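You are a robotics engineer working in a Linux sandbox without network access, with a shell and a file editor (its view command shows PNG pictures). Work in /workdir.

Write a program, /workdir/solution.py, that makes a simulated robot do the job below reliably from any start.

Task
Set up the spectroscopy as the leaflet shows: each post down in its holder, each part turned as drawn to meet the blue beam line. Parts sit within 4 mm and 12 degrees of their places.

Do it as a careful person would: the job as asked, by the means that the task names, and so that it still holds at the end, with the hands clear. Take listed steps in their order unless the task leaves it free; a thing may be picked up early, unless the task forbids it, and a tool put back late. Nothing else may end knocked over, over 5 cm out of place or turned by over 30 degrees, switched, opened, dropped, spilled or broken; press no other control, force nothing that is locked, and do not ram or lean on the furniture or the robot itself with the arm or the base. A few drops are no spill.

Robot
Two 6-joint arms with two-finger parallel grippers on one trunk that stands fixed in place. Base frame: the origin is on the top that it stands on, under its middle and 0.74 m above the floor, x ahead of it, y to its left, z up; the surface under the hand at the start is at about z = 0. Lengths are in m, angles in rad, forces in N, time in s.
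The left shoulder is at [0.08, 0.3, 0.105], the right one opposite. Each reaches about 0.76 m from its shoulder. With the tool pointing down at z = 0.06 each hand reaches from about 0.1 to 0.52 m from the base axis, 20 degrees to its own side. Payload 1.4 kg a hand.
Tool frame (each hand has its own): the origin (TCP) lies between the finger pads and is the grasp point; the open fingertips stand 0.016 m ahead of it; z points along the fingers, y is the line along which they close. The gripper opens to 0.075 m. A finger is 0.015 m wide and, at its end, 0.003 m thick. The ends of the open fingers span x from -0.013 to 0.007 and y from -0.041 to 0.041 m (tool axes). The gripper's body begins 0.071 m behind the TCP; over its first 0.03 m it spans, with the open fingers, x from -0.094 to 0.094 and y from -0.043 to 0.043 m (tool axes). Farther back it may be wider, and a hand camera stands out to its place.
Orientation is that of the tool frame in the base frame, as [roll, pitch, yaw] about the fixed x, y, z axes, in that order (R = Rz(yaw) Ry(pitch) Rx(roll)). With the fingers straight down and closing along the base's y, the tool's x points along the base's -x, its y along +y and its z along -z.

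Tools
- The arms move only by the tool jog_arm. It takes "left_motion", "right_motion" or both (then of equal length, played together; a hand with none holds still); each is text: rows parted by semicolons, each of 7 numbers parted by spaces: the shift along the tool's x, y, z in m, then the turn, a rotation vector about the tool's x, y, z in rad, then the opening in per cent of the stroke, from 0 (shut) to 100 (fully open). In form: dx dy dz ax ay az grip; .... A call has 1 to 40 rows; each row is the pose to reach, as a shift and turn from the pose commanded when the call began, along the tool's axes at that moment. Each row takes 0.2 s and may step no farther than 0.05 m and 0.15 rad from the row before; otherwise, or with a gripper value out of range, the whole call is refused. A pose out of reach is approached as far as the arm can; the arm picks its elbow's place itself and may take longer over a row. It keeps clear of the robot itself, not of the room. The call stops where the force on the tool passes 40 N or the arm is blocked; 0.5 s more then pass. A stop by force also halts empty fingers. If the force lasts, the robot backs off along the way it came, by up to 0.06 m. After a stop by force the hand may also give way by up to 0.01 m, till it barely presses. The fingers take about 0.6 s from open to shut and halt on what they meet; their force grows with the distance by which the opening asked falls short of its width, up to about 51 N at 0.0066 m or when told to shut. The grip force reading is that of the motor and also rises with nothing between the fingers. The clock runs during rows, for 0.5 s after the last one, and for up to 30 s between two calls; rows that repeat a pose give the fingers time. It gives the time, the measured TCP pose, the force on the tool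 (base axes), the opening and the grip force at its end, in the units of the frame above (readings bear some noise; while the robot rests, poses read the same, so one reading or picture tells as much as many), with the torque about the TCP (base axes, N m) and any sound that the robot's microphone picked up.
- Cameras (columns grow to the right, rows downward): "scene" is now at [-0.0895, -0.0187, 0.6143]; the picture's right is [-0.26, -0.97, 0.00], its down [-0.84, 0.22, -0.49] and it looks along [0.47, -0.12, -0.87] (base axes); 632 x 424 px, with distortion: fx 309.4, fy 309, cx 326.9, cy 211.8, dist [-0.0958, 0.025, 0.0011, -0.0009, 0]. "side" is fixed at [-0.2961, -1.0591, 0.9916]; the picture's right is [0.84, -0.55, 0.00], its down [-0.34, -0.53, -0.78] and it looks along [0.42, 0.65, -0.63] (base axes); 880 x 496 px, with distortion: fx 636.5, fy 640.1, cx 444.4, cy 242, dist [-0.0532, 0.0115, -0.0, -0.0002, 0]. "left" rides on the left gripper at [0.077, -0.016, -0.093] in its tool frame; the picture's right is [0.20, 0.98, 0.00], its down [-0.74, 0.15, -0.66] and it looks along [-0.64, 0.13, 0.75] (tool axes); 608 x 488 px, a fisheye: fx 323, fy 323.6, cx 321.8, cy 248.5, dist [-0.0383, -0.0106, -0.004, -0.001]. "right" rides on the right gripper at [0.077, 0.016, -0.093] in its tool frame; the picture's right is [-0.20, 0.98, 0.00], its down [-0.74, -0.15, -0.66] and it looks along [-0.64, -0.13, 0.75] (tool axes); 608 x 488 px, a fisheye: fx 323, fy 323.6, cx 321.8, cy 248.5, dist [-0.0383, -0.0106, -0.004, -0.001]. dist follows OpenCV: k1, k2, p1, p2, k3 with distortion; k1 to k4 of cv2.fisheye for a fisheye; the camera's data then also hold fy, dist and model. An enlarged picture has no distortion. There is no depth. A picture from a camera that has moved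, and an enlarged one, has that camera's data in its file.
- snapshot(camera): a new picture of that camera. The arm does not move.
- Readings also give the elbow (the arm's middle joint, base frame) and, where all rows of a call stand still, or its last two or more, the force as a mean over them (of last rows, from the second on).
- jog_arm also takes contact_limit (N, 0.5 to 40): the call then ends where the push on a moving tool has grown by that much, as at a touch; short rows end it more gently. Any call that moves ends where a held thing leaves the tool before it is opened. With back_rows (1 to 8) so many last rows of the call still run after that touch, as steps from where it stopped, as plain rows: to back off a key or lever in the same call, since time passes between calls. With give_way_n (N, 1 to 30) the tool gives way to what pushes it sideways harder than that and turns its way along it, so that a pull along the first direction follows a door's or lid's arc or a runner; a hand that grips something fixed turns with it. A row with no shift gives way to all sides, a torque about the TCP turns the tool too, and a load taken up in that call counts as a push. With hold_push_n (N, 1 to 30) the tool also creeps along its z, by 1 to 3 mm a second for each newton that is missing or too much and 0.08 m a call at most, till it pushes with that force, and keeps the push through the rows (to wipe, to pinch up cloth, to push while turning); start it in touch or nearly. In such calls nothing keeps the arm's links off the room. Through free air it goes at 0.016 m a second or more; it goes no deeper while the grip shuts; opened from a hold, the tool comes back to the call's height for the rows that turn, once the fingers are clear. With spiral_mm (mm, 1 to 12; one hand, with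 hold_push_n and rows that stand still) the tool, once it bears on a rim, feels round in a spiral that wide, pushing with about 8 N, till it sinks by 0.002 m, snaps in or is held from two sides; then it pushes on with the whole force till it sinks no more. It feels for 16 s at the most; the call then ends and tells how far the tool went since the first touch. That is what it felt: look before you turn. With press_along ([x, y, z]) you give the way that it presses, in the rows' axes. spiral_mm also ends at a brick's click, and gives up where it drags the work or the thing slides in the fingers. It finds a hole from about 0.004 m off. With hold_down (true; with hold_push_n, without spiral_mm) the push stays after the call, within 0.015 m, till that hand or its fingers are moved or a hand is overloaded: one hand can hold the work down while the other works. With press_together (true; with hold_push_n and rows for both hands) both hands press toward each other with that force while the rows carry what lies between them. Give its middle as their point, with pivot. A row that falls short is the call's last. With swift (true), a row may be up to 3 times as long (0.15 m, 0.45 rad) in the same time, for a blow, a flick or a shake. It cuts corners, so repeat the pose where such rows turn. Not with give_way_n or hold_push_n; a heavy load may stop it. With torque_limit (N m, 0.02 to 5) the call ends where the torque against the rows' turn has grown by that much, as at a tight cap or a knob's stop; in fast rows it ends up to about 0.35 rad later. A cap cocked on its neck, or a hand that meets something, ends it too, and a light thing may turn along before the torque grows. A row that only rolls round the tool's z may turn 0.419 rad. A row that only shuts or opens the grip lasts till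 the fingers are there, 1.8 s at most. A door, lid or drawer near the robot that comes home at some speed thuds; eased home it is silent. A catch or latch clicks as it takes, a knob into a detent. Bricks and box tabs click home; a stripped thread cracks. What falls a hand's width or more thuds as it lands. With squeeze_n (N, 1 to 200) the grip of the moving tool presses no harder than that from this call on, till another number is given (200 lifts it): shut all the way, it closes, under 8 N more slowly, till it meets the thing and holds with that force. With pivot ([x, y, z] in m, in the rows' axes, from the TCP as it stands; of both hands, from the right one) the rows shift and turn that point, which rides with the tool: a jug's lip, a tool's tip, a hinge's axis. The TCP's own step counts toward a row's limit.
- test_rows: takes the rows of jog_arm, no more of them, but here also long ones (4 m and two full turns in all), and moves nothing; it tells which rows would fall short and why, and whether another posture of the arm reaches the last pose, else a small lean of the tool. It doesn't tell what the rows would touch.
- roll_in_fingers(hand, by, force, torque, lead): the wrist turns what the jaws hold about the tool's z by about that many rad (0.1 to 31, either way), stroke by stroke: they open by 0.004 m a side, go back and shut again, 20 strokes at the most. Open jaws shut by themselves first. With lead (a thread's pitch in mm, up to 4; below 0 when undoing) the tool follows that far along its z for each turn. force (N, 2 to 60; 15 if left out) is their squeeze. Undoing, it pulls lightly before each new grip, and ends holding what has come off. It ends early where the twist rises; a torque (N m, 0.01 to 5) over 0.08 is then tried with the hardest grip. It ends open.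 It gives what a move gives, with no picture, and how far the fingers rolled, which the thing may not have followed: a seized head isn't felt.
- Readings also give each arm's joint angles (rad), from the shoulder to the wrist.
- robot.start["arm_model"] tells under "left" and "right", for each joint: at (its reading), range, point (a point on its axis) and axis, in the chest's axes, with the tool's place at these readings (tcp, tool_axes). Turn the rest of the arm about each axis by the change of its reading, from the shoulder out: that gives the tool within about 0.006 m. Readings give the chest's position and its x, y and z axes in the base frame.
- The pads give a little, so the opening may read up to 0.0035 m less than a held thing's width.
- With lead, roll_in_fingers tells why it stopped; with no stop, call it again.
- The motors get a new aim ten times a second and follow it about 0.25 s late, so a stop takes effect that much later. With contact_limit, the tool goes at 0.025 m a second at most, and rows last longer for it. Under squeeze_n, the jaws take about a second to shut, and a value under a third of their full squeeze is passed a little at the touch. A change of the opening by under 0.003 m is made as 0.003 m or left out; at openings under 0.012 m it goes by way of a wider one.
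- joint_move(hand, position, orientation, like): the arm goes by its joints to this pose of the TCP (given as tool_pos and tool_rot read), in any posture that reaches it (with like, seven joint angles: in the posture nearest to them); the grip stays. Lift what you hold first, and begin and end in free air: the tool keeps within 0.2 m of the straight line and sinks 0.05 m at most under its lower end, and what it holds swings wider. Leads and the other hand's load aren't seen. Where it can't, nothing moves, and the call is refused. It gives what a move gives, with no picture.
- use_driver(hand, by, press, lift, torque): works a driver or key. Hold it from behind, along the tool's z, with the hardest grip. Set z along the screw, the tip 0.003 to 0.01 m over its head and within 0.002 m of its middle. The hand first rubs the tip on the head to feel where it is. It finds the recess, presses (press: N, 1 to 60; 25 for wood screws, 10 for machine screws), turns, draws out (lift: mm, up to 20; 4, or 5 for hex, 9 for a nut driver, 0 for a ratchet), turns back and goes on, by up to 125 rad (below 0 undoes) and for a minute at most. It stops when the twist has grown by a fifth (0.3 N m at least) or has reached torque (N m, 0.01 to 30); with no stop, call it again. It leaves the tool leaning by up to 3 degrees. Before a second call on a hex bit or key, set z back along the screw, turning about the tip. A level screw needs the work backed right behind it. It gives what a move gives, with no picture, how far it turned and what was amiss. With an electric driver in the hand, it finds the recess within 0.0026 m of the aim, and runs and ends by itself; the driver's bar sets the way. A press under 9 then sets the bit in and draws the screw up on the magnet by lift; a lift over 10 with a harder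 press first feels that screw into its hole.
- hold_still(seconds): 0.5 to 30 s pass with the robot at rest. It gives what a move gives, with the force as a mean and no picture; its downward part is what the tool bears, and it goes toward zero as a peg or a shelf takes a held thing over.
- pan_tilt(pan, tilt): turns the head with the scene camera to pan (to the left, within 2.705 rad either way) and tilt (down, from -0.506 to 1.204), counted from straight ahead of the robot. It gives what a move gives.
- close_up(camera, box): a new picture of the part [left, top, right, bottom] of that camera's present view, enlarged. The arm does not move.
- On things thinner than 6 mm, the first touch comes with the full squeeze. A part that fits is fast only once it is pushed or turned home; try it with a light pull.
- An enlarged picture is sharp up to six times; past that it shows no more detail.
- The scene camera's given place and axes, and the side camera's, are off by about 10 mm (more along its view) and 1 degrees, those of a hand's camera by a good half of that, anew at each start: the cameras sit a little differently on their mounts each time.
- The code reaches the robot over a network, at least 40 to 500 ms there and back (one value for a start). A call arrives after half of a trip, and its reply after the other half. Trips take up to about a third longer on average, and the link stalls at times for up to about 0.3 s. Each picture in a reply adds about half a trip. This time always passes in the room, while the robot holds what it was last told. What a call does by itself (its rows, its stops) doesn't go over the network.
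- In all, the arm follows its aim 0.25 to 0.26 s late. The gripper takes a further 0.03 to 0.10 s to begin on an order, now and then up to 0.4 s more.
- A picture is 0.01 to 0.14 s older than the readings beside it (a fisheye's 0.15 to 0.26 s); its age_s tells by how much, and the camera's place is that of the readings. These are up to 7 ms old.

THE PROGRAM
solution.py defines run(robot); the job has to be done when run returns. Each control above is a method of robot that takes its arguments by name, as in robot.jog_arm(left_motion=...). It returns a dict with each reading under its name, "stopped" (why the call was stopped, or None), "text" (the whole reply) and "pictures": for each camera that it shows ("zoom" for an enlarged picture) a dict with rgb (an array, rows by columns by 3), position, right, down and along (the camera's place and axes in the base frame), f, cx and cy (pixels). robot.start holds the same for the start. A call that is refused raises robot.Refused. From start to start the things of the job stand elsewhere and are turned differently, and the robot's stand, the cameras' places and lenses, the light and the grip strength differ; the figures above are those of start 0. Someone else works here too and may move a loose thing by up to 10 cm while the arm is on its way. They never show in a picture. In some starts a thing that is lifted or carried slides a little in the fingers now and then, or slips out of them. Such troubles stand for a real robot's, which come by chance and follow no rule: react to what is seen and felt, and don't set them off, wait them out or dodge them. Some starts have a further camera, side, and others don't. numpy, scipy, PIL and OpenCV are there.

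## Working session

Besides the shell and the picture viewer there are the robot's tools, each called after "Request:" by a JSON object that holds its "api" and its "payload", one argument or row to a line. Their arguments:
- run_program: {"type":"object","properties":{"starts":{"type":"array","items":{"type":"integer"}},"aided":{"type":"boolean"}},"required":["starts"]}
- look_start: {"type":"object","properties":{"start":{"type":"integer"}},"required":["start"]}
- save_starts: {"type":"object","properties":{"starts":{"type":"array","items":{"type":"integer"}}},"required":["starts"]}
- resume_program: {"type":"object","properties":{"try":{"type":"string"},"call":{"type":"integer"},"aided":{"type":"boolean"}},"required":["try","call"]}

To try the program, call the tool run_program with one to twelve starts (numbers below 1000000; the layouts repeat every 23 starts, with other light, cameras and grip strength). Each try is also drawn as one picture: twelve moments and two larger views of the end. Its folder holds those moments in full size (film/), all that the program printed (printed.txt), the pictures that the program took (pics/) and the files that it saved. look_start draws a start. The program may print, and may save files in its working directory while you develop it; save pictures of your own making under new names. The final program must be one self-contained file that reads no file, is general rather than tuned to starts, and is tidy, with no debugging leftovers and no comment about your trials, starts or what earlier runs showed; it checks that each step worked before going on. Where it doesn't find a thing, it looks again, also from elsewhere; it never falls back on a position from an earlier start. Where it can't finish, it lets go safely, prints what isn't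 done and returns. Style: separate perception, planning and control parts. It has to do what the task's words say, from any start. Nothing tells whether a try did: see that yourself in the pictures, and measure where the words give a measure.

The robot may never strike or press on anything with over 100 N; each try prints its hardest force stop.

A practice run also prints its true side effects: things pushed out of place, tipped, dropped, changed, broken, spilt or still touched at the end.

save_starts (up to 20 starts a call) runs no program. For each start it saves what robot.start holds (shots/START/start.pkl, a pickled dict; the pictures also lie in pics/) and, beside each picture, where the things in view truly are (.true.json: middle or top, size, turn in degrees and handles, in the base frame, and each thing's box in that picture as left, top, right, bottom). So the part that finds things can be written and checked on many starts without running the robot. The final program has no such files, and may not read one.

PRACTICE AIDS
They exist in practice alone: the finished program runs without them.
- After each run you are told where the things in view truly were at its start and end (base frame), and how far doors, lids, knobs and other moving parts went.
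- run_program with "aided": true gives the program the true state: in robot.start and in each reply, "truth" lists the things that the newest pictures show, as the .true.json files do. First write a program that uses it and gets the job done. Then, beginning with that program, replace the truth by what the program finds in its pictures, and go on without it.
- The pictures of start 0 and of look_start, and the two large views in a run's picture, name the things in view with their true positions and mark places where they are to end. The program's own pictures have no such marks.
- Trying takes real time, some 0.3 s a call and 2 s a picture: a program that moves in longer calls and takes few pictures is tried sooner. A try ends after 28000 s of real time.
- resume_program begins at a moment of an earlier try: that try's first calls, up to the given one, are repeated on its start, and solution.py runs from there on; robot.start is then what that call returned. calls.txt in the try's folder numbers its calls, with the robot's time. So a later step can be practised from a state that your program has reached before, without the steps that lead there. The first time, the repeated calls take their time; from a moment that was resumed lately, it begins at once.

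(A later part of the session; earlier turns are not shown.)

```bash
cd /workdir; ls -la . src dev runs; wc -l src/*.py
```

```text
.:
total 44
drwxr-xr-x  9 agent agent 4096 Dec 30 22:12 .
drwxr-xr-x 22 root  root  4096 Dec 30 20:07 ..
drwxr-xr-x  3 agent agent 4096 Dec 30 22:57 dev
drwxr-xr-x  2 agent agent 4096 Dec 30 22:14 pics
drwxr-xr-x 23 agent agent 4096 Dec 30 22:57 runs
drwxr-xr-x 28 agent agent 4096 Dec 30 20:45 shots
-rw-r--r--  1 agent agent  303 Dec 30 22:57 solution.py
drwxr-xr-x  3 agent agent 4096 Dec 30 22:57 src
drwxr-xr-x  3 agent agent 4096 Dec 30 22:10 src_old
drwxr-xr-x  3 agent agent 4096 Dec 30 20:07 start0

dev:
total 95116
drwxr-xr-x 3 agent agent     4096 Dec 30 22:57 .
drwxr-xr-x 9 agent agent     4096 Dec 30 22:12 ..
drwxr-xr-x 2 agent agent     4096 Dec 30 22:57 __pycache__
-rw-r--r-- 1 agent agent     2597 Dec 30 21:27 board0.py
-rw-r--r-- 1 agent agent      700 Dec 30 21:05 cal0.py
-rw-r--r-- 1 agent agent     2193 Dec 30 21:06 cal1.py
-rw-r--r-- 1 agent agent      854 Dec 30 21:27 cal2.py
-rw-r--r-- 1 agent agent      571 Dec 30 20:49 cam0.py
-rw-r--r-- 1 agent agent     1106 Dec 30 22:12 collect_survey.py
-rw-r--r-- 1 agent agent     3048 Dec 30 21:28 fitdims.py
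-rw-r--r-- 1 agent agent     3959 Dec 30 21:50 fitfinger.py
-rw-r--r-- 1 agent agent     2669 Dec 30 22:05 fithold.py
-rw-r--r-- 1 agent agent 97280432 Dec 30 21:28 found.pkl
-rw-r--r-- 1 agent agent     3562 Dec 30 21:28 init_parts.py
-rw-r--r-- 1 agent agent      361 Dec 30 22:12 load.py
-rw-r--r-- 1 agent agent      629 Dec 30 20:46 mont.py
-rw-r--r-- 1 agent agent     4471 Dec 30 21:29 pm.py
-rw-r--r-- 1 agent agent     2829 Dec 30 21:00 rig.py
-rw-r--r-- 1 agent agent      999 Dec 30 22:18 t1.py
-rw-r--r-- 1 agent agent     2379 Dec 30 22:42 t2.py
-rw-r--r-- 1 agent agent      564 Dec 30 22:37 t3.py
-rw-r--r-- 1 agent agent      914 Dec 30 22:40 t4.py
-rw-r--r-- 1 agent agent      599 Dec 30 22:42 t5.py
-rw-r--r-- 1 agent agent     3097 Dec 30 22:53 t6.py
-rw-r--r-- 1 agent agent      576 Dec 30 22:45 t7.py
-rw-r--r-- 1 agent agent     3414 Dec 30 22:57 tracer.py
-rw-r--r-- 1 agent agent      337 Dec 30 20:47 truth.py
-rw-r--r-- 1 agent agent     1122 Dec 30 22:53 why.py

runs:
total 92
drwxr-xr-x 23 agent agent 4096 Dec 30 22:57 .
drwxr-xr-x  9 agent agent 4096 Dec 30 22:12 ..
drwxr-xr-x  4 agent agent 4096 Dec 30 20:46 003_start2
drwxr-xr-x  3 agent agent 4096 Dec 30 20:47 004_start2
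drwxr-xr-x  4 agent agent 4096 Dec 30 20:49 005_start2
drwxr-xr-x  4 agent agent 4096 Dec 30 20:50 006_start11
drwxr-xr-x  4 agent agent 4096 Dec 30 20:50 006_start22
drwxr-xr-x  4 agent agent 4096 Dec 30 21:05 007_start22
drwxr-xr-x  4 agent agent 4096 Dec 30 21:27 008_start11
drwxr-xr-x  4 agent agent 4096 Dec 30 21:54 009_start3
drwxr-xr-x  4 agent agent 4096 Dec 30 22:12 010_start13
drwxr-xr-x  4 agent agent 4096 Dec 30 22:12 010_start14
drwxr-xr-x  4 agent agent 4096 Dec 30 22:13 011_start2
drwxr-xr-x  4 agent agent 4096 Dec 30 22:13 011_start20
drwxr-xr-x  4 agent agent 4096 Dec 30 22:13 011_start23
drwxr-xr-x  4 agent agent 4096 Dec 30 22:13 011_start27
drwxr-xr-x  4 agent agent 4096 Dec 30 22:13 011_start32
drwxr-xr-x  4 agent agent 4096 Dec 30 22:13 011_start38
drwxr-xr-x  4 agent agent 4096 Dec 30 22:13 011_start40
drwxr-xr-x  4 agent agent 4096 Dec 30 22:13 011_start41
drwxr-xr-x  4 agent agent 4096 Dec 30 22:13 011_start42
drwxr-xr-x  4 agent agent 4096 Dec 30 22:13 011_start6
drwxr-xr-x  4 agent agent 4096 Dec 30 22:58 012_start3

src:
total 156
drwxr-xr-x 3 agent agent  4096 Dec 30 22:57 .
drwxr-xr-x 9 agent agent  4096 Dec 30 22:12 ..
drwxr-xr-x 2 agent agent  4096 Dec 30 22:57 __pycache__
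-rw-r--r-- 1 agent agent  6599 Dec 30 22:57 arm.py
-rw-r--r-- 1 agent agent  4009 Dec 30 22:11 body.py
-rw-r--r-- 1 agent agent  5398 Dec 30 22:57 calib.py
-rw-r--r-- 1 agent agent  6226 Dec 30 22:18 fit.py
-rw-r--r-- 1 agent agent  2678 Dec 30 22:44 geom.py
-rw-r--r-- 1 agent agent   879 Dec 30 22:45 goals.py
-rw-r--r-- 1 agent agent  9075 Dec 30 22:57 hands.py
-rw-r--r-- 1 agent agent  2869 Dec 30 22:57 job.py
-rw-r--r-- 1 agent agent  4120 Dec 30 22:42 kin.py
-rw-r--r-- 1 agent agent  8936 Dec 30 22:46 parts.py
-rw-r--r-- 1 agent agent 10530 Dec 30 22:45 plan.py
-rw-r--r-- 1 agent agent  9315 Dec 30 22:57 scout.py
-rw-r--r-- 1 agent agent  5959 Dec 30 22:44 search.py
-rw-r--r-- 1 agent agent  9896 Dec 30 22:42 shape.py
-rw-r--r-- 1 agent agent  7337 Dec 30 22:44 space.py
-rw-r--r-- 1 agent agent  8140 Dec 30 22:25 view.py
-rw-r--r-- 1 agent agent 11580 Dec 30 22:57 world.py
   135 src/arm.py
    75 src/body.py
   100 src/calib.py
   103 src/fit.py
    95 src/geom.py
    16 src/goals.py
   178 src/hands.py
    68 src/job.py
    70 src/kin.py
   167 src/parts.py
   187 src/plan.py
   180 src/scout.py
   101 src/search.py
   181 src/shape.py
   120 src/space.py
   158 src/view.py
   224 src/world.py
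  2158 total
```

```bash
cd /workdir; cat solution.py; cat src/geom.py src/kin.py src/shape.py src/parts.py src/body.py
```

```text
import os; os.environ['OMP_NUM_THREADS']=os.environ['OPENBLAS_NUM_THREADS']='1'
import sys; sys.path[:0]=['/workdir/dev','/workdir/src']
import tracer, job, builtins
def run(robot):
    job.print=lambda *a:(builtins.print(*a),tracer.log('PRINT',*a))
    try: job.run(robot)
    finally: tracer.finish()
from functools import cached_property, lru_cache
import numpy as np
import cv2
from scipy.optimize import least_squares
from scipy.spatial import ConvexHull, cKDTree
from scipy.spatial.transform import Rotation
def trace(*a,**k): HOOK[0](*a,**k)
HOOK=[lambda *a,**k:None]
#--
# ======================================================================
# Geometry: poses are 4 x 4 matrices, lengths in m, angles in rad
# ======================================================================

MM = 0.001
X, Y, Z = np.eye(3)


def unit(v):
    v = np.asarray(v, float)
    return v / (np.linalg.norm(v, axis=-1, keepdims=True) + 1e-12)


def turn(vector):
    """Rotation matrix of a rotation vector."""
    return cv2.Rodrigues(np.asarray(vector, float).reshape(3, 1))[0]


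def turn_vector(rotation):
    return Rotation.from_matrix(rotation[:3, :3]).as_rotvec()


def turn_between(a, b):
    """Smallest rotation that takes direction a to direction b."""
    axis = np.cross(a, b)
    if np.linalg.norm(axis) < 1e-9 and np.dot(a, b) < 0:
        return turn(np.pi * unit(np.cross(a, X if abs(a[0]) < 0.9 else Y)))
    return turn(unit(axis) * np.arctan2(np.linalg.norm(axis), np.dot(a, b)))


def angle_between(a, b):
    return float(np.arctan2(np.linalg.norm(np.cross(a, b)), np.dot(a, b)))


def spins(count, whole=2 * np.pi):
    """Rotations about z, evenly spread."""
    return [turn(Z * whole * k / count) for k in range(count)]


def wrap(angle, period=2 * np.pi):
    return (angle + period / 2) % period - period / 2


def pose(position=(0, 0, 0), rotation=None):
    result = np.eye(4)
    result[:3, 3] = position
    if rotation is not None:
        result[:3, :3] = rotation
    return result


def inverse(p):
    return pose(-p[:3, :3].T @ p[:3, 3], p[:3, :3].T)


def nudge(vector):
    """Pose of a shift and a rotation vector, given as six numbers."""
    return pose(vector[:3], turn(vector[3:6]))


def apply(p, points):
    return np.asarray(points) @ p[:3, :3].T + p[:3, 3]


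def shifted(p, shift):
    return pose(p[:3, 3] + shift, p[:3, :3])


def turned_about(p, point, rotation):
    """Pose p, turned about a point of the frame that it is given in."""
    return pose(point + rotation @ (p[:3, 3] - point), rotation @ p[:3, :3])


def heading(p):
    return float(np.arctan2(p[1, 0], p[0, 0]))


def gap(a, b):
    """Distance and angle between two poses."""
    return (float(np.linalg.norm(a[:3, 3] - b[:3, 3])),
            float(np.linalg.norm(turn_vector(a[:3, :3].T @ b[:3, :3]))))


def blend(a, b, share):
    return pose(a[:3, 3] + share * (b[:3, 3] - a[:3, 3]),
                a[:3, :3] @ turn(share * turn_vector(a[:3, :3].T @ b[:3, :3])))
from geom import *
#--
# ======================================================================
# Kinematics of one arm
# ======================================================================

class Chain:
    """Base yaw, three pitch joints, a side joint and a roll; sizes come from the arm model."""

    def __init__(self, model, chest):
        used = [i for i, axis in enumerate(model["axis"]) if np.any(axis)]
        self.used = used
        self.at = np.array(model["at"], float)[used]
        self.limits = np.array(model["range"], float)[used]
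        self.points = np.array(model["point"], float)[used] + chest
        self.axes = unit(np.array(model["axis"], float)[used])
        left, _, right = np.linalg.svd(np.array(model["tool_axes"], float).T)
        self.tool = pose(np.array(model["tcp"]) + chest, left @ right)
        self.sense = float(np.sign(self.axes[0, 2]))
        self.base = self.points[0] * (1, 1, 0)
        p, roll_axis = self.points, self.tool[:3, 2]
        wrist = p[5] + roll_axis * np.dot(p[4] - p[5], roll_axis)
        self.shoulder = np.array([np.linalg.norm((p[1] - p[0])[:2]), p[1, 2]])
        self.lengths = [np.linalg.norm(b - a) for a, b in ((p[1], p[2]), (p[2], p[3]), (p[3], wrist))]
        self.crank = angle_between(p[2] - p[1], p[3] - p[2]) - self.at[2]
        self.wrist_in_tool = apply(inverse(self.tool), wrist)
        self.twists = np.zeros((6, 4, 4))
        self.twists[:, :3, :3] = np.cross(np.eye(3), self.axes[:, None])
        self.twists[:, :3, 3] = np.cross(self.points, self.axes)

    def forward(self, q):
        """Tool poses for joint angles (..., 6)."""
        moved = np.eye(4)
        for twist, angle in zip(self.twists, np.moveaxis(q - self.at, -1, 0)):
            angle = angle[..., None, None]
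            moved = moved @ (np.eye(4) + np.sin(angle) * twist + (1 - np.cos(angle)) * (twist @ twist))
        return moved @ self.tool

    def solve(self, tools, offsets=0.0):
        """Joint angles for tool poses (..., 4, 4), and how far they stay inside their ranges."""
        tools = np.asarray(tools)
        along, across = tools[..., :3, 2], tools[..., :3, 0]
        wrist = tools[..., :3, 3] + tools[..., :3, :3] @ self.wrist_in_tool - self.base
        azimuth = np.arctan2(wrist[..., 1], wrist[..., 0])
        out = np.stack([np.cos(azimuth), np.sin(azimuth), 0 * azimuth], -1)
        normal = np.cross(Z, out)
        side = np.arcsin(np.clip((along * normal).sum(-1), -1, 1))
        pitch = np.arctan2((along * out).sum(-1), along[..., 2]) % (2 * np.pi)
        upper, fore, last = self.lengths
        r = np.hypot(wrist[..., 0], wrist[..., 1]) - last * np.sin(pitch) - self.shoulder[0]
        z = wrist[..., 2] - last * np.cos(pitch) - self.shoulder[1]
        cosine = (r * r + z * z - upper ** 2 - fore ** 2) / (2 * upper * fore)
        bend = np.arccos(np.clip(cosine, -1, 1))
        lift = np.arctan2(r, z) - np.arctan2(fore * np.sin(bend), upper + fore * np.cos(bend))
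        unrolled = np.cos(pitch)[..., None] * out - np.sin(pitch)[..., None] * Z
        roll = np.arctan2((np.cross(unrolled, across) * along).sum(-1), (unrolled * across).sum(-1))
        q = np.stack([self.sense * azimuth, lift, bend - self.crank, pitch - lift - bend + self.crank,
                      np.pi / 2 - self.sense * side, self.sense * roll], -1) - offsets
        margin = np.minimum(q - self.limits[:, 0], self.limits[:, 1] - q).min(-1)
        return q, np.minimum(margin, np.where(cosine < 1, bend - 0.25, 0.75 - cosine))

    def skeleton(self, q):
        """Shoulder, elbow, wrist joint and wrist centre for joint angles (..., 6)."""
        azimuth = self.sense * q[..., 0]
        out = np.stack([np.cos(azimuth), np.sin(azimuth), 0 * azimuth], -1)
        points = [self.base + self.shoulder[0] * out + self.shoulder[1] * Z]
        slopes = (q[..., 1], q[..., 1] + q[..., 2] + self.crank, q[..., 1:4].sum(-1))
        for length, slope in zip(self.lengths, slopes):
            points.append(points[-1] + length * (np.sin(slope)[..., None] * out + np.cos(slope)[..., None] * Z))
        return np.stack(points, -2)
from geom import *
#--
# ======================================================================
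# Shapes: unions of convex pieces, with points on their edges and faces
# ======================================================================

PAINTS = ("grey", "steel", "glass", "black", "red", "orange", "gold", "green", "blue", "purple")
PAINT_WEIGHTS = np.array([0.1, 0.3, 0.3, 1, 1, 1, 1, 1, 1, 1])
SLAB_NORMALS = unit([X, Y, Z, X + Y, X - Y, X + Z, X - Z, Y + Z, Y - Z])


def block(xs, ys, zs, paint, bevel=0.0):
    """A box between the given limits in mm, with bevelled edges."""
    middle = np.mean([xs, ys, zs], axis=1)
    half = np.ptp([xs, ys, zs], axis=1) / 2
    signs = np.array([[a, b, c] for a in (-1, 1) for b in (-1, 1) for c in (-1, 1)])
    corners = [middle + signs * (half - bevel * (1 - axis)) for axis in np.eye(3)]
    return np.unique(np.concatenate(corners), axis=0) * MM, paint


def circle(axis, centre, level, radius, sides=24):
    """Points in mm round an axis (0, 1 or 2); centre holds the two other coordinates."""
    angles = (np.arange(sides) + 0.5) * 2 * np.pi / sides
    flat = np.asarray(centre) + radius * np.c_[np.cos(angles), np.sin(angles)]
    return np.insert(flat, axis, level, axis=1)


def rod(axis, centre, ends, radius, paint, bevel=(0.0, 0.0), sides=24):
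    rings = [circle(axis, centre, level, r, sides) for level, r in
             ((ends[0], radius - bevel[0]), (ends[0] + bevel[0], radius),
              (ends[1] - bevel[1], radius), (ends[1], radius - bevel[1]))]
    return np.unique(np.concatenate(rings), axis=0) * MM, paint


def solid(corners, paint):
    return np.array(corners, float) * MM, paint


def outline(corners, normal, paint=None):
    """A closed line drawn on a face that has the given normal."""
    return np.array(corners, float) * MM, np.array(normal, float), paint


class Shape:
    def __init__(self, pieces, outlines=(), spacing=2.0 * MM):
        self.pieces = pieces
        self.corners = np.concatenate([corners for corners, _ in pieces])
        self.low, self.high = self.corners.min(0), self.corners.max(0)
        self.middle = (self.low + self.high) / 2
        self.radius = np.linalg.norm(self.corners - self.middle, axis=1).max()
        hulls = [ConvexHull(corners) for corners, _ in pieces]
        self.centre_of_mass = np.average([c.mean(0) for c, _ in pieces], axis=0, weights=[h.volume for h in hulls])
        planes = [np.unique(np.round(hull.equations, 6), axis=0) for hull in hulls]
        self.planes = np.concatenate(planes)
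        self.first_plane = np.cumsum([0] + [len(p) for p in planes[:-1]])
        slabs = np.array([[(c @ SLAB_NORMALS.T).min(0), (c @ SLAB_NORMALS.T).max(0)] for c, _ in pieces])
        self.slab_middle, self.slab_half = slabs.mean(1), np.ptp(slabs, axis=1) / 2
        self._find_edges(hulls, outlines, spacing)
        self._find_skin(hulls, 1.5 * spacing)
        self.glances = {}

    @cached_property
    def hull_points(self):
        """Points about 7 mm apart all over the shape, its outermost corners among them."""
        points = np.r_[self.corners[np.argmax(self.corners @ np.r_[SLAB_NORMALS, -SLAB_NORMALS].T, axis=0)], self.skin]
        kept = list(range(18))
        nearest = np.linalg.norm(points[:, None] - points[kept], axis=2).min(1)
        while nearest.max() > 7 * MM:
            kept.append(nearest.argmax())
            nearest = np.minimum(nearest, np.linalg.norm(points - points[kept[-1]], axis=1))
        return points[kept]

    def depths(self, points):
        """How far points lie outside each piece (below zero: inside)."""
        return np.maximum.reduceat(points @ self.planes[:, :3].T + self.planes[:, 3], self.first_plane, axis=-1)

    def _find_edges(self, hulls, outlines, spacing):
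        lines = []
        for number, hull in enumerate(hulls):
            for face, neighbours in enumerate(hull.neighbors):
                for corner, other in enumerate(neighbours):
                    a, b = hull.equations[face, :3], hull.equations[other, :3]
                    if other > face and a @ b < 0.9999:
                        ends = hull.points[np.delete(hull.simplices[face], corner)]
                        lines.append((*ends, a, b, a @ b < 0.88, self.pieces[number][1], number))
        for corners, normal, paint in outlines:
            for a, b in zip(corners, np.roll(corners, -1, axis=0)):
                lines.append((a, b, normal, normal, True, paint, -1))
        rows, rest = [], 0.5
        for a, b, *details in lines:
            rest += np.linalg.norm(b - a) / spacing
            count, rest = int(rest), rest % 1
            rows += [(a + (b - a) * (i + 0.5) / count, unit(b - a), *details) for i in range(count)]
        at, along, first, second, crease, paint, owner = (np.array(column) for column in zip(*rows))
        others = np.arange(len(hulls)) != owner[:, None]
        keep = ~((self.depths(at) < -0.1 * MM) & others).any(1)
        alike = others & (np.array([p for _, p in self.pieces], object) == paint[:, None]) & (owner >= 0)[:, None]
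        for a, b in ((first, second), (second, first)):
            beyond = unit(b - a * (a * b).sum(1, keepdims=True))
            keep &= ~((self.depths(at + 0.4 * MM * beyond - 0.1 * MM * a) < 0) & alike).any(1)
        self.edge, self.edge_along, self.crease = at[keep], along[keep], crease[keep]
        self.edge_faces = np.stack([first[keep], second[keep]], 1)
        self.edge_sharp = np.where((owner < 0) | ((first * second).sum(1) < 0.3), 1.0, 0.4)[keep]

    def _find_skin(self, hulls, spacing):
        random, found = np.random.default_rng(0), []
        for hull, (_, paint) in zip(hulls, self.pieces):
            triangles = hull.points[hull.simplices]
            areas = np.linalg.norm(np.cross(*(triangles[:, 1:] - triangles[:, :1]).swapaxes(0, 1)), axis=1) / 2
            count = int(areas.sum() / spacing ** 2) + 1
            faces = np.searchsorted(np.cumsum(areas), (np.arange(count) + 0.5) * areas.sum() / count)
            points = np.einsum("nk,nkd->nd", random.dirichlet([1, 1, 1], count), triangles[faces])
            found.append(np.c_[points, hull.equations[faces, :3], np.full(count, PAINTS.index(paint))])
        found = np.concatenate(found)
        found = found[self.depths(found[:, :3] + 0.2 * MM * found[:, 3:6]).min(1) > 0]
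        self.skin, self.skin_normal, self.skin_paint = found[:, :3], found[:, 3:6], found[:, 6].astype(int)

    def hides(self, points, eye, grown=-0.15 * MM):
        """Which of the points the shape hides from an eye (all in its own frame)."""
        planes = self.planes.astype(np.float32)
        start = points.astype(np.float32) @ planes[:, :3].T + (planes[:, 3] - np.float32(grown))
        end = planes[:, :3] @ eye.astype(np.float32) + (planes[:, 3] - np.float32(grown))
        with np.errstate(divide="ignore", invalid="ignore"):
            share = start / (start - end)
        enter = np.where(start > 0, np.where(end > 0, 2, share), 0)
        leave = np.where((start <= 0) & (end > 0), share, 1)
        return (np.maximum.reduceat(enter, self.first_plane, axis=1)
                < np.minimum.reduceat(leave, self.first_plane, axis=1)).any(1)

    def seen_edges(self, eye):
        """Numbers of the edge points that an eye sees, and which of them lie on a contour."""
        facing = np.einsum("nkd,nd->nk", self.edge_faces, eye - self.edge) > 0
        contour = facing[:, 0] != facing[:, 1]
        numbers = np.flatnonzero(contour | (self.crease & facing[:, 0]))
        numbers = numbers[~self.hides(self.edge[numbers], eye)]
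        return numbers, contour[numbers]

    def seen_skin(self, eye):
        slant = (self.skin_normal * unit(eye - self.skin)).sum(1)
        numbers = np.flatnonzero(slant > 0.1)
        numbers = numbers[~self.hides(self.skin[numbers], eye)]
        return numbers, slant[numbers]

    def glance(self, eye, count=70):
        """Numbers of a few of the edge points and of the face points in sight from about there."""
        distance = np.linalg.norm(eye - self.middle)
        key = (*np.round(5 * (eye - self.middle) / distance).astype(int), round(np.log(distance)))
        if key not in self.glances:
            edges, contour = self.seen_edges(eye)
            faces, slant = self.seen_skin(eye)
            self.glances[key] = (thinned(edges, np.where(contour, 1.0, 0.6 * self.edge_sharp[edges]), count),
                                 thinned(faces, slant * PAINT_WEIGHTS[self.skin_paint[faces]], count // 2))
        return self.glances[key]

    def distances(self, points):
        """Lower bounds of how far points lie from the shape."""
        if len(self.planes) < 10:
            return self.depths(points).min(1)
        along = points @ SLAB_NORMALS.T
        return (np.abs(along[:, None] - self.slab_middle) - self.slab_half).max(2).min(1)

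    def resting_turns(self):
        """Orientations in which the shape can lie on a flat top, the steadiest first."""
        centre = self.centre_of_mass
        planes = ConvexHull(self.corners).equations
        heights = -(planes[:, :3] @ centre + planes[:, 3])
        normals = []
        for normal in planes[np.argsort(heights), :3]:
            if all(normal @ other < 0.97 for other in normals):
                tipped = unit(normal + 0.2 * unit(np.cross(normal, SLAB_NORMALS + 0.01)))
                tipped = np.r_[tipped, unit(2 * normal - tipped)]
                if ((self.corners - centre) @ tipped.T).max(0).min() > ((self.corners - centre) @ normal).max():
                    normals.append(normal)
        return [turn_between(normal, -Z) for normal in normals]


def thinned(numbers, weights, count):
    """About count of the numbers, evenly drawn by weight."""
    if not len(numbers):
        return numbers
    return numbers[np.searchsorted(np.cumsum(weights), (np.arange(count) + 0.5) * weights.sum() / count)]
from shape import *
#--
# ======================================================================
# The kit: shapes in mm, with the origin under the middle, z up and the front toward +y
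# ======================================================================

SIGNS = (-1, 1)


def post(length):
    return rod(2, (0, 0), (0, length), 6.35, "steel", (0.8, 0))


def square(half_x, half_y, z):
    return [(-half_x, -half_y, z), (half_x, -half_y, z), (half_x, half_y, z), (-half_x, half_y, z)]


def mirror_shape():
    pieces = [post(53), block((-22, 22), (-6.9, 6.9), (53, 69.2), "red", 2),
              block((5.8, 22), (-6.9, 6.9), (53, 97), "red", 2),
              block((-20.4, 20.4), (11.5, 20.4), (54.6, 95.4), "red", 2),
              rod(1, (0, 75), (20.4, 24.4), 14.1, "black")]
    for s in SIGNS:
        pieces += [rod(1, (14 * s, 75 + 14 * s), (-20.5, 11.5), 2.8, "steel", sides=16),
                   rod(1, (14 * s, 75 + 14 * s), (-30.3, -20.5), 7.2, "steel", sides=16)]
    return Shape(pieces, [outline(circle(1, (0, 75), 24.4, 11.5), Y)])


def cube_table_shape():
    wall = [(x, s * y, z) for s in SIGNS for x, y, z in
            ((16, 14, 65), (16, 14, 70), (15, 15, 65), (15, 15, 70), (10.4, 10.4, 65), (10.4, 10.4, 68.8),
             (11.4, 11.4, 70))]
    floor = [corner for z in (55.4, 65) for corner in square(16, 14, z) + square(14, 16, z)]
    walls = [solid(np.round(np.array(wall) @ turn(Z * k * np.pi / 2), 6), "purple") for k in range(4)]
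    return Shape([post(55.4), solid(floor, "purple")] + walls)


def detector_shape():
    return Shape([post(56.7), block((-18, 18), (-10.8, 10.8), (56.7, 93.8), "green", 1),
                  rod(2, (0, 0), (93.8, 105), 5, "steel", sides=16), rod(1, (0, 75), (10.8, 16.2), 12.2, "steel")],
                 [outline(circle(1, (0, 75), 16.2, 5), Y)])


def collimator_shape():
    return Shape([post(58), block((-17, 17), (-5.9, 5.9), (58, 92), "blue", 1.1),
                  rod(1, (0, 75), (-14, 15.9), 6.1, "steel", sides=16),
                  rod(1, (0, 75), (-24.2, -14), 4.6, "green", sides=16)])


def waveplate_shape():
    return Shape([post(52), block((-8, 8), (-6, 6), (52, 55), "black"), rod(1, (0, 75), (-6, 6), 21, "gold", sides=32),
                  rod(1, (0, 75), (-7.5, 7.5), 18.25, "gold")],
                 [outline(circle(1, (0, 75), 7.5 * s, 9), s * Y) for s in SIGNS])


def iris_shape():
    return Shape([post(56.8), block((-7, 7), (-5, 5), (56.8, 60), "black"),
                  rod(1, (0, 75.2), (-5, 5), 17, "black", sides=32), rod(2, (0, 0), (91, 101), 2, "steel", sides=16)],
                 [outline(circle(1, (0, 75.2), 5 * s, 11), s * Y) for s in SIGNS])


def cradle_shape():
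    pieces = [post(55.9), block((-43, 43), (-18, 18), (55.9, 60.5), "steel")]
    for s in SIGNS:
        pieces.append(block(sorted((40 * s, 43 * s)), (-18, 18), (60.5, 70.9), "steel"))
        pieces += [solid([(s * x, t * y, z) for x in (27.2, 38.1)
                          for y, z in ((4.4, 60.5), (14.3, 70.6), (18.5, 66.4), (12.6, 60.5))], "steel") for t in SIGNS]
    return Shape(pieces)


def jacket_shape():
    walls = [block((-26.5, 26.5), sorted((17.5 * s, 13.4 * s)), (0, 31.5), "orange") for s in SIGNS]
    return Shape([block((-26.5, 26.5), (-17.5, 17.5), (27.2, 31.5), "orange")] + walls,
                 [outline(square(21.5, 13.2, 31.5), Z)])


def cell_shape():
    bands = [rod(0, (0, 12.5), sorted((18.2 * s, 24 * s)), 12.55, "gold") for s in SIGNS]
    return Shape([rod(0, (0, 12.5), (-37.5, 37.5), 12.4, "glass")] + bands)


def cube_shape():
    line = [(9.4 * s + 0.6 * t, -9.4 * s + 0.6 * t, z) for s in SIGNS for t in SIGNS for z in (19.9, 20.2)]
    return Shape([block((-10, 10), (-10, 10), (0, 20), "glass"), solid(line, "black")], spacing=1.2 * MM)


class Kind:
    """A kind of part. Each grip is (point between the pads, closing axis, width, cost)."""

    def __init__(self, name, shape, paint, fold, grips, squeeze=200, has_post=True, stands=True, rests=None):
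        self.name, self.shape, self.paint, self.fold = name, shape, paint, fold
        self.squeeze, self.has_post, self.stands = squeeze, has_post, stands
        self.grips = [(np.array(point) * MM, axis, width * MM, cost) for point, axis, width, cost in grips]
        self.symmetries = [pose(rotation=turn(Z * k * 2 * np.pi / fold)) for k in range(fold)]
        self.usual_rests = rests or [np.eye(3)]
        self.other_rests = []
        for rest in shape.resting_turns() if name != "cell" else [turn(Y * np.pi / 2)]:
            if all(rest[2] @ (other @ twin[:3, :3])[2] < 0.97
                   for other in self.usual_rests + self.other_rests for twin in self.symmetries):
                self.other_rests.append(rest)


def make_kinds():
    by_post = [((0, 0, 43), axis, 12.7, 3) for axis in unit([X, Y, X + Y, X - Y])]
    mirror_grips = [((17, -4.95, 92), Y, 50.7, 0.5), ((18.3, -4.95, 93.3), Y, 50.7, 1.0), ((15, 8.75, 65), Y, 31.3, 0.8),
                    ((0, 0, 64), X, 44, 0.2), ((0, 17, 88), X, 40.8, 0), ((0, 16, 75), X, 40.8, 0.2)]
    cell_grips = [((0, 0, 12.5), turn(X * roll) @ Y, 25, abs(roll)) for roll in (0, -0.3, 0.3, -0.6, 0.6)]
    cradle_grips = [((0, 0, 58), turn(X * roll) @ Y, 36, 6 * abs(roll)) for roll in (0, -0.25, 0.25)]
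    kinds = [
        Kind("mirror", mirror_shape(), "red", 1, mirror_grips, stands=False,
             rests=[turn(-Y * np.pi / 2), np.eye(3), turn(-X * np.pi / 2)]),
        Kind("cradle", cradle_shape(), None, 2, cradle_grips + by_post),
        Kind("cube table", cube_table_shape(), "purple", 4, [((0, 0, 62), axis, 32, 0) for axis in (X, Y)]),
        Kind("detector", detector_shape(), "green", 1,
             [((0, 0, 82), X, 36, 0), ((0, 0, 72), X, 36, 0.2), ((0, 2.7, 81), Y, 27, 1.5)] + by_post),
        Kind("iris", iris_shape(), "black", 2, [((0, 0, 87), Y, 10, 0), ((0, 0, 75), X, 34, 0.8)] + by_post),
        Kind("waveplate", waveplate_shape(), "gold", 2, [((0, 0, 87), Y, 15, 0), ((0, 0, 75), X, 42, 0.8)] + by_post),
        Kind("collimator", collimator_shape(), "blue", 1,
             [((0, 0, 80), X, 34, 0)] + [((13 * s, 0, 86), Y, 11.8, 0.8) for s in SIGNS] + by_post),
        Kind("cube", cube_shape(), None, 2, [((0, 0, 15.5), axis, 20, 0) for axis in (X, Y)], 15, has_post=False),
        Kind("cell", cell_shape(), "gold", 2, cell_grips, 12, has_post=False),
        Kind("jacket", jacket_shape(), "orange", 2, [((0, 0, 24), Y, 35, 0), ((0, 0, 27), X, 53, 1.5)], 20,
             has_post=False)]
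    return {kind.name: kind for kind in kinds}


KINDS = make_kinds()

# The breadboard, with x to the right and y to the top of the leaflet's view from above.
BOARD_TOP, HOLDER_TOP, HOLDER_FLOOR = 22.7 * MM, 55.7 * MM, 26.5 * MM
DOTS = np.array([(x, y, 23) for x in np.arange(-137.5, 140, 25) for y in np.arange(-100, 101, 25)]) * MM

# The leaflet's steps in order: name, kind, then either the holder or the part that takes it with the
# height on it, and the turn in degrees that takes the kind's front (+y) to where it is drawn.
STEPS = [("end mirror", "mirror", (-128, 72), -90), ("cradle", "cradle", (-42, 72), 0),
         ("cube table", "cube table", (42, 72), 0), ("back mirror", "mirror", (121, 88), 135),
         ("front mirror", "mirror", (121, -88), 45), ("detector", "detector", (42, 0), 0),
         ("cube", "cube", ("cube table", 65), 0), ("cell", "cell", ("cradle", 61.2), 0),
         ("iris", "iris", (38, -72), 90), ("waveplate", "waveplate", (-38, -72), 90),
         ("collimator", "collimator", (-115, -72), -90), ("jacket", "jacket", ("cradle", 60.5), 0)]
HOLDERS = np.array([seat for _, kind, seat, _ in STEPS if KINDS[kind].has_post]) * MM

PLATE = Shape([block((-150, 150), (-112.5, 112.5), (10, 22.7), "grey")], spacing=8 * MM)
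HOLDER = Shape([rod(2, (0, 0), (22.7, 55.7), 12, "black")], spacing=4 * MM)
BOARD = Shape(PLATE.pieces + [rod(2, seat / MM, (22.7, 55.7), 12, "black", sides=12) for seat in HOLDERS],
              spacing=5 * MM)
STANDS = [Shape([block((-x, x), (-y, y), (0, z), "black")], spacing=spacing * MM)
          for x, y, z, spacing in ((68, 103, 26, 6), (66, 60, 26, 6), (28, 19, 12, 3))]
LEAN = turn(Y * np.radians(28))
LEAFLET = Shape([solid([LEAN @ (x, y, z) for x in (0, 2) for y in (-210, 210) for z in (1, 302)], "grey")],
                [outline([LEAN @ corner for corner in ((0, -y, 7), (0, y, 7), (0, y, z), (0, -y, z))], LEAN @ -X)
                 for y, z in ((202, 140), (67.5, 271))], spacing=12 * MM)


class Thing:
    """A shape at a pose. It hides from a camera what lies within its halo."""

    def __init__(self, shape, where, kind=None, halo=0.8 * MM):
        self.shape, self.pose, self.kind, self.halo = shape, where, kind, halo
        self.information = np.zeros((6, 6))

    @property
    def centre(self):
        return apply(self.pose, self.shape.middle)

    def clouds(self):
        return [apply(self.pose, corners) for corners, _ in self.shape.pieces]
from parts import *
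from kin import *
#--
# ======================================================================
# The robot's body: the hand in its tool frame, and balls that cover an arm
# ======================================================================

STROKE = 75 * MM
PAD = np.array([-2, 0, 7]) * MM
# Sections of a finger in mm: z, the x of its slanted edge, its inner and its outer y.
FINGER_SECTIONS = np.array([(15.5, -5.3, 0, 2.5), (-11.7, -29, 1.1, 7.45), (-50, -63, 2.8, 23.7), (-71, -70, 3, 26)])
FINGER_FRONT = 6.6


def finger_pieces(sign, opening=0.0):
    sections = [[(x, sign * (y + opening / MM / 2), z) for x in (far, FINGER_FRONT) for y in (inner, outer)]
                for z, far, inner, outer in FINGER_SECTIONS]
    return [solid(a + b, "black") for a, b in zip(sections, sections[1:])]


def finger_points():
    points = []
    for z in (15.5, 11, 6, 0, -6, -12, -21, -31, -41, -51, -61, -71):
        far, inner, outer = (np.interp(-z, -FINGER_SECTIONS[:, 0], column) for column in FINGER_SECTIONS.T[1:])
        count = int((FINGER_FRONT - far) / (7 - 0.15 * z)) + 2
        points += [(x, y, z) for x in np.linspace(far, FINGER_FRONT, count) for y in (inner, outer)]
    return np.array(points) * MM


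FINGERS = {sign: Shape(finger_pieces(sign), spacing=10 * MM) for sign in SIGNS}
FINGER_POINTS = finger_points()
PALM = Shape([block((-94, 9), (-64, 64), (-101, -62), "black")], spacing=20 * MM)
PALM_BALLS = np.array([(x, y, -86, 17) for x in np.linspace(-80, -7, 5) for y in np.linspace(-31, 31, 4)]
                      + [(-44, 0, -120, 38), (-44, 0, -160, 40)]) * MM


def hand_balls(opening, camera):
    """Rows of (x, y, z, radius) that cover a hand whose camera sits at the given pose."""
    fingers = np.concatenate([(FINGER_POINTS + Y * opening / 2) * (1, sign, 1) for sign in SIGNS])
    lens = camera[:3, 3] - 8 * MM * camera[:3, 2]
    stalk = [(*(lens + share * (np.array([0, 0, -0.125]) - lens)), 11 * MM) for share in (0.3, 0.55, 0.8)]
    slides = [(x, sign * (opening / 2 + 0.014), -0.076, 0.014) for x in np.linspace(-0.083, -0.005, 5) for sign in SIGNS]
    return np.r_[np.c_[fingers, np.zeros(len(fingers))], slides, PALM_BALLS, stalk, [(*lens, 23 * MM)]]


def hand_blockers(tool, opening):
    """Shapes and poses of the pieces of a hand that its own camera sees."""
    return [(FINGERS[sign], tool @ pose(Y * sign * opening / 2)) for sign in SIGNS] + [(PALM, tool)]


def arm_balls(chain, q):
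    """Balls (..., n, 4) that cover the links from the shoulder to the wrist."""
    joints = chain.skeleton(q)
    shoulder, elbow, bend, wrist = (joints[..., k, :] for k in range(4))
    normal = unit(np.cross(Z, shoulder - chain.base))
    crank = elbow - 0.058 * np.cross(normal, unit(bend - elbow))
    centres = ([shoulder + share * (elbow - shoulder) for share in np.linspace(0.15, 1, 7)]
               + [crank + share * (bend - crank) for share in np.linspace(0.1, 1, 7)]
               + [wrist, wrist - 0.055 * np.cross(normal, unit(wrist - bend))])
    radii = np.array([42, 40, 40, 40, 42, 46, 52, 50, 44, 40, 40, 40, 42, 46, 42, 42]) * MM
    centres = np.stack(centres, -2)
    return np.concatenate([centres, np.broadcast_to(radii[:, None], centres.shape[:-1] + (1,))], -1)


def moved_balls(tools, balls):
    """Balls of the tool frame at the tool poses (..., 4, 4)."""
    centres = balls[:, :3] @ np.swapaxes(tools[..., :3, :3], -1, -2) + tools[..., None, :3, 3]
    return np.concatenate([centres, np.broadcast_to(balls[:, 3:], centres.shape[:-1] + (1,))], -1)


# What stands fixed: the head's pole, and each arm's foot with its plate.
POLE_BALLS = np.array([(0.01 - 0.3 * z, 0, z, 0.048 if z < 0.12 else 0.035) for z in np.arange(0.02, 0.45, 0.035)]
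                      + [(-0.13, 0, z, 0.09) for z in (0.5, 0.56, 0.62)])
ARM_FOOT = Shape([block((-38, 38), (-102, 102), (0, 8), "black"), rod(2, (0, 0), (0, 65), 42, "black", sides=8),
                  rod(2, (0, 0), (65, 145), 58, "black", sides=8)], spacing=20 * MM)
```

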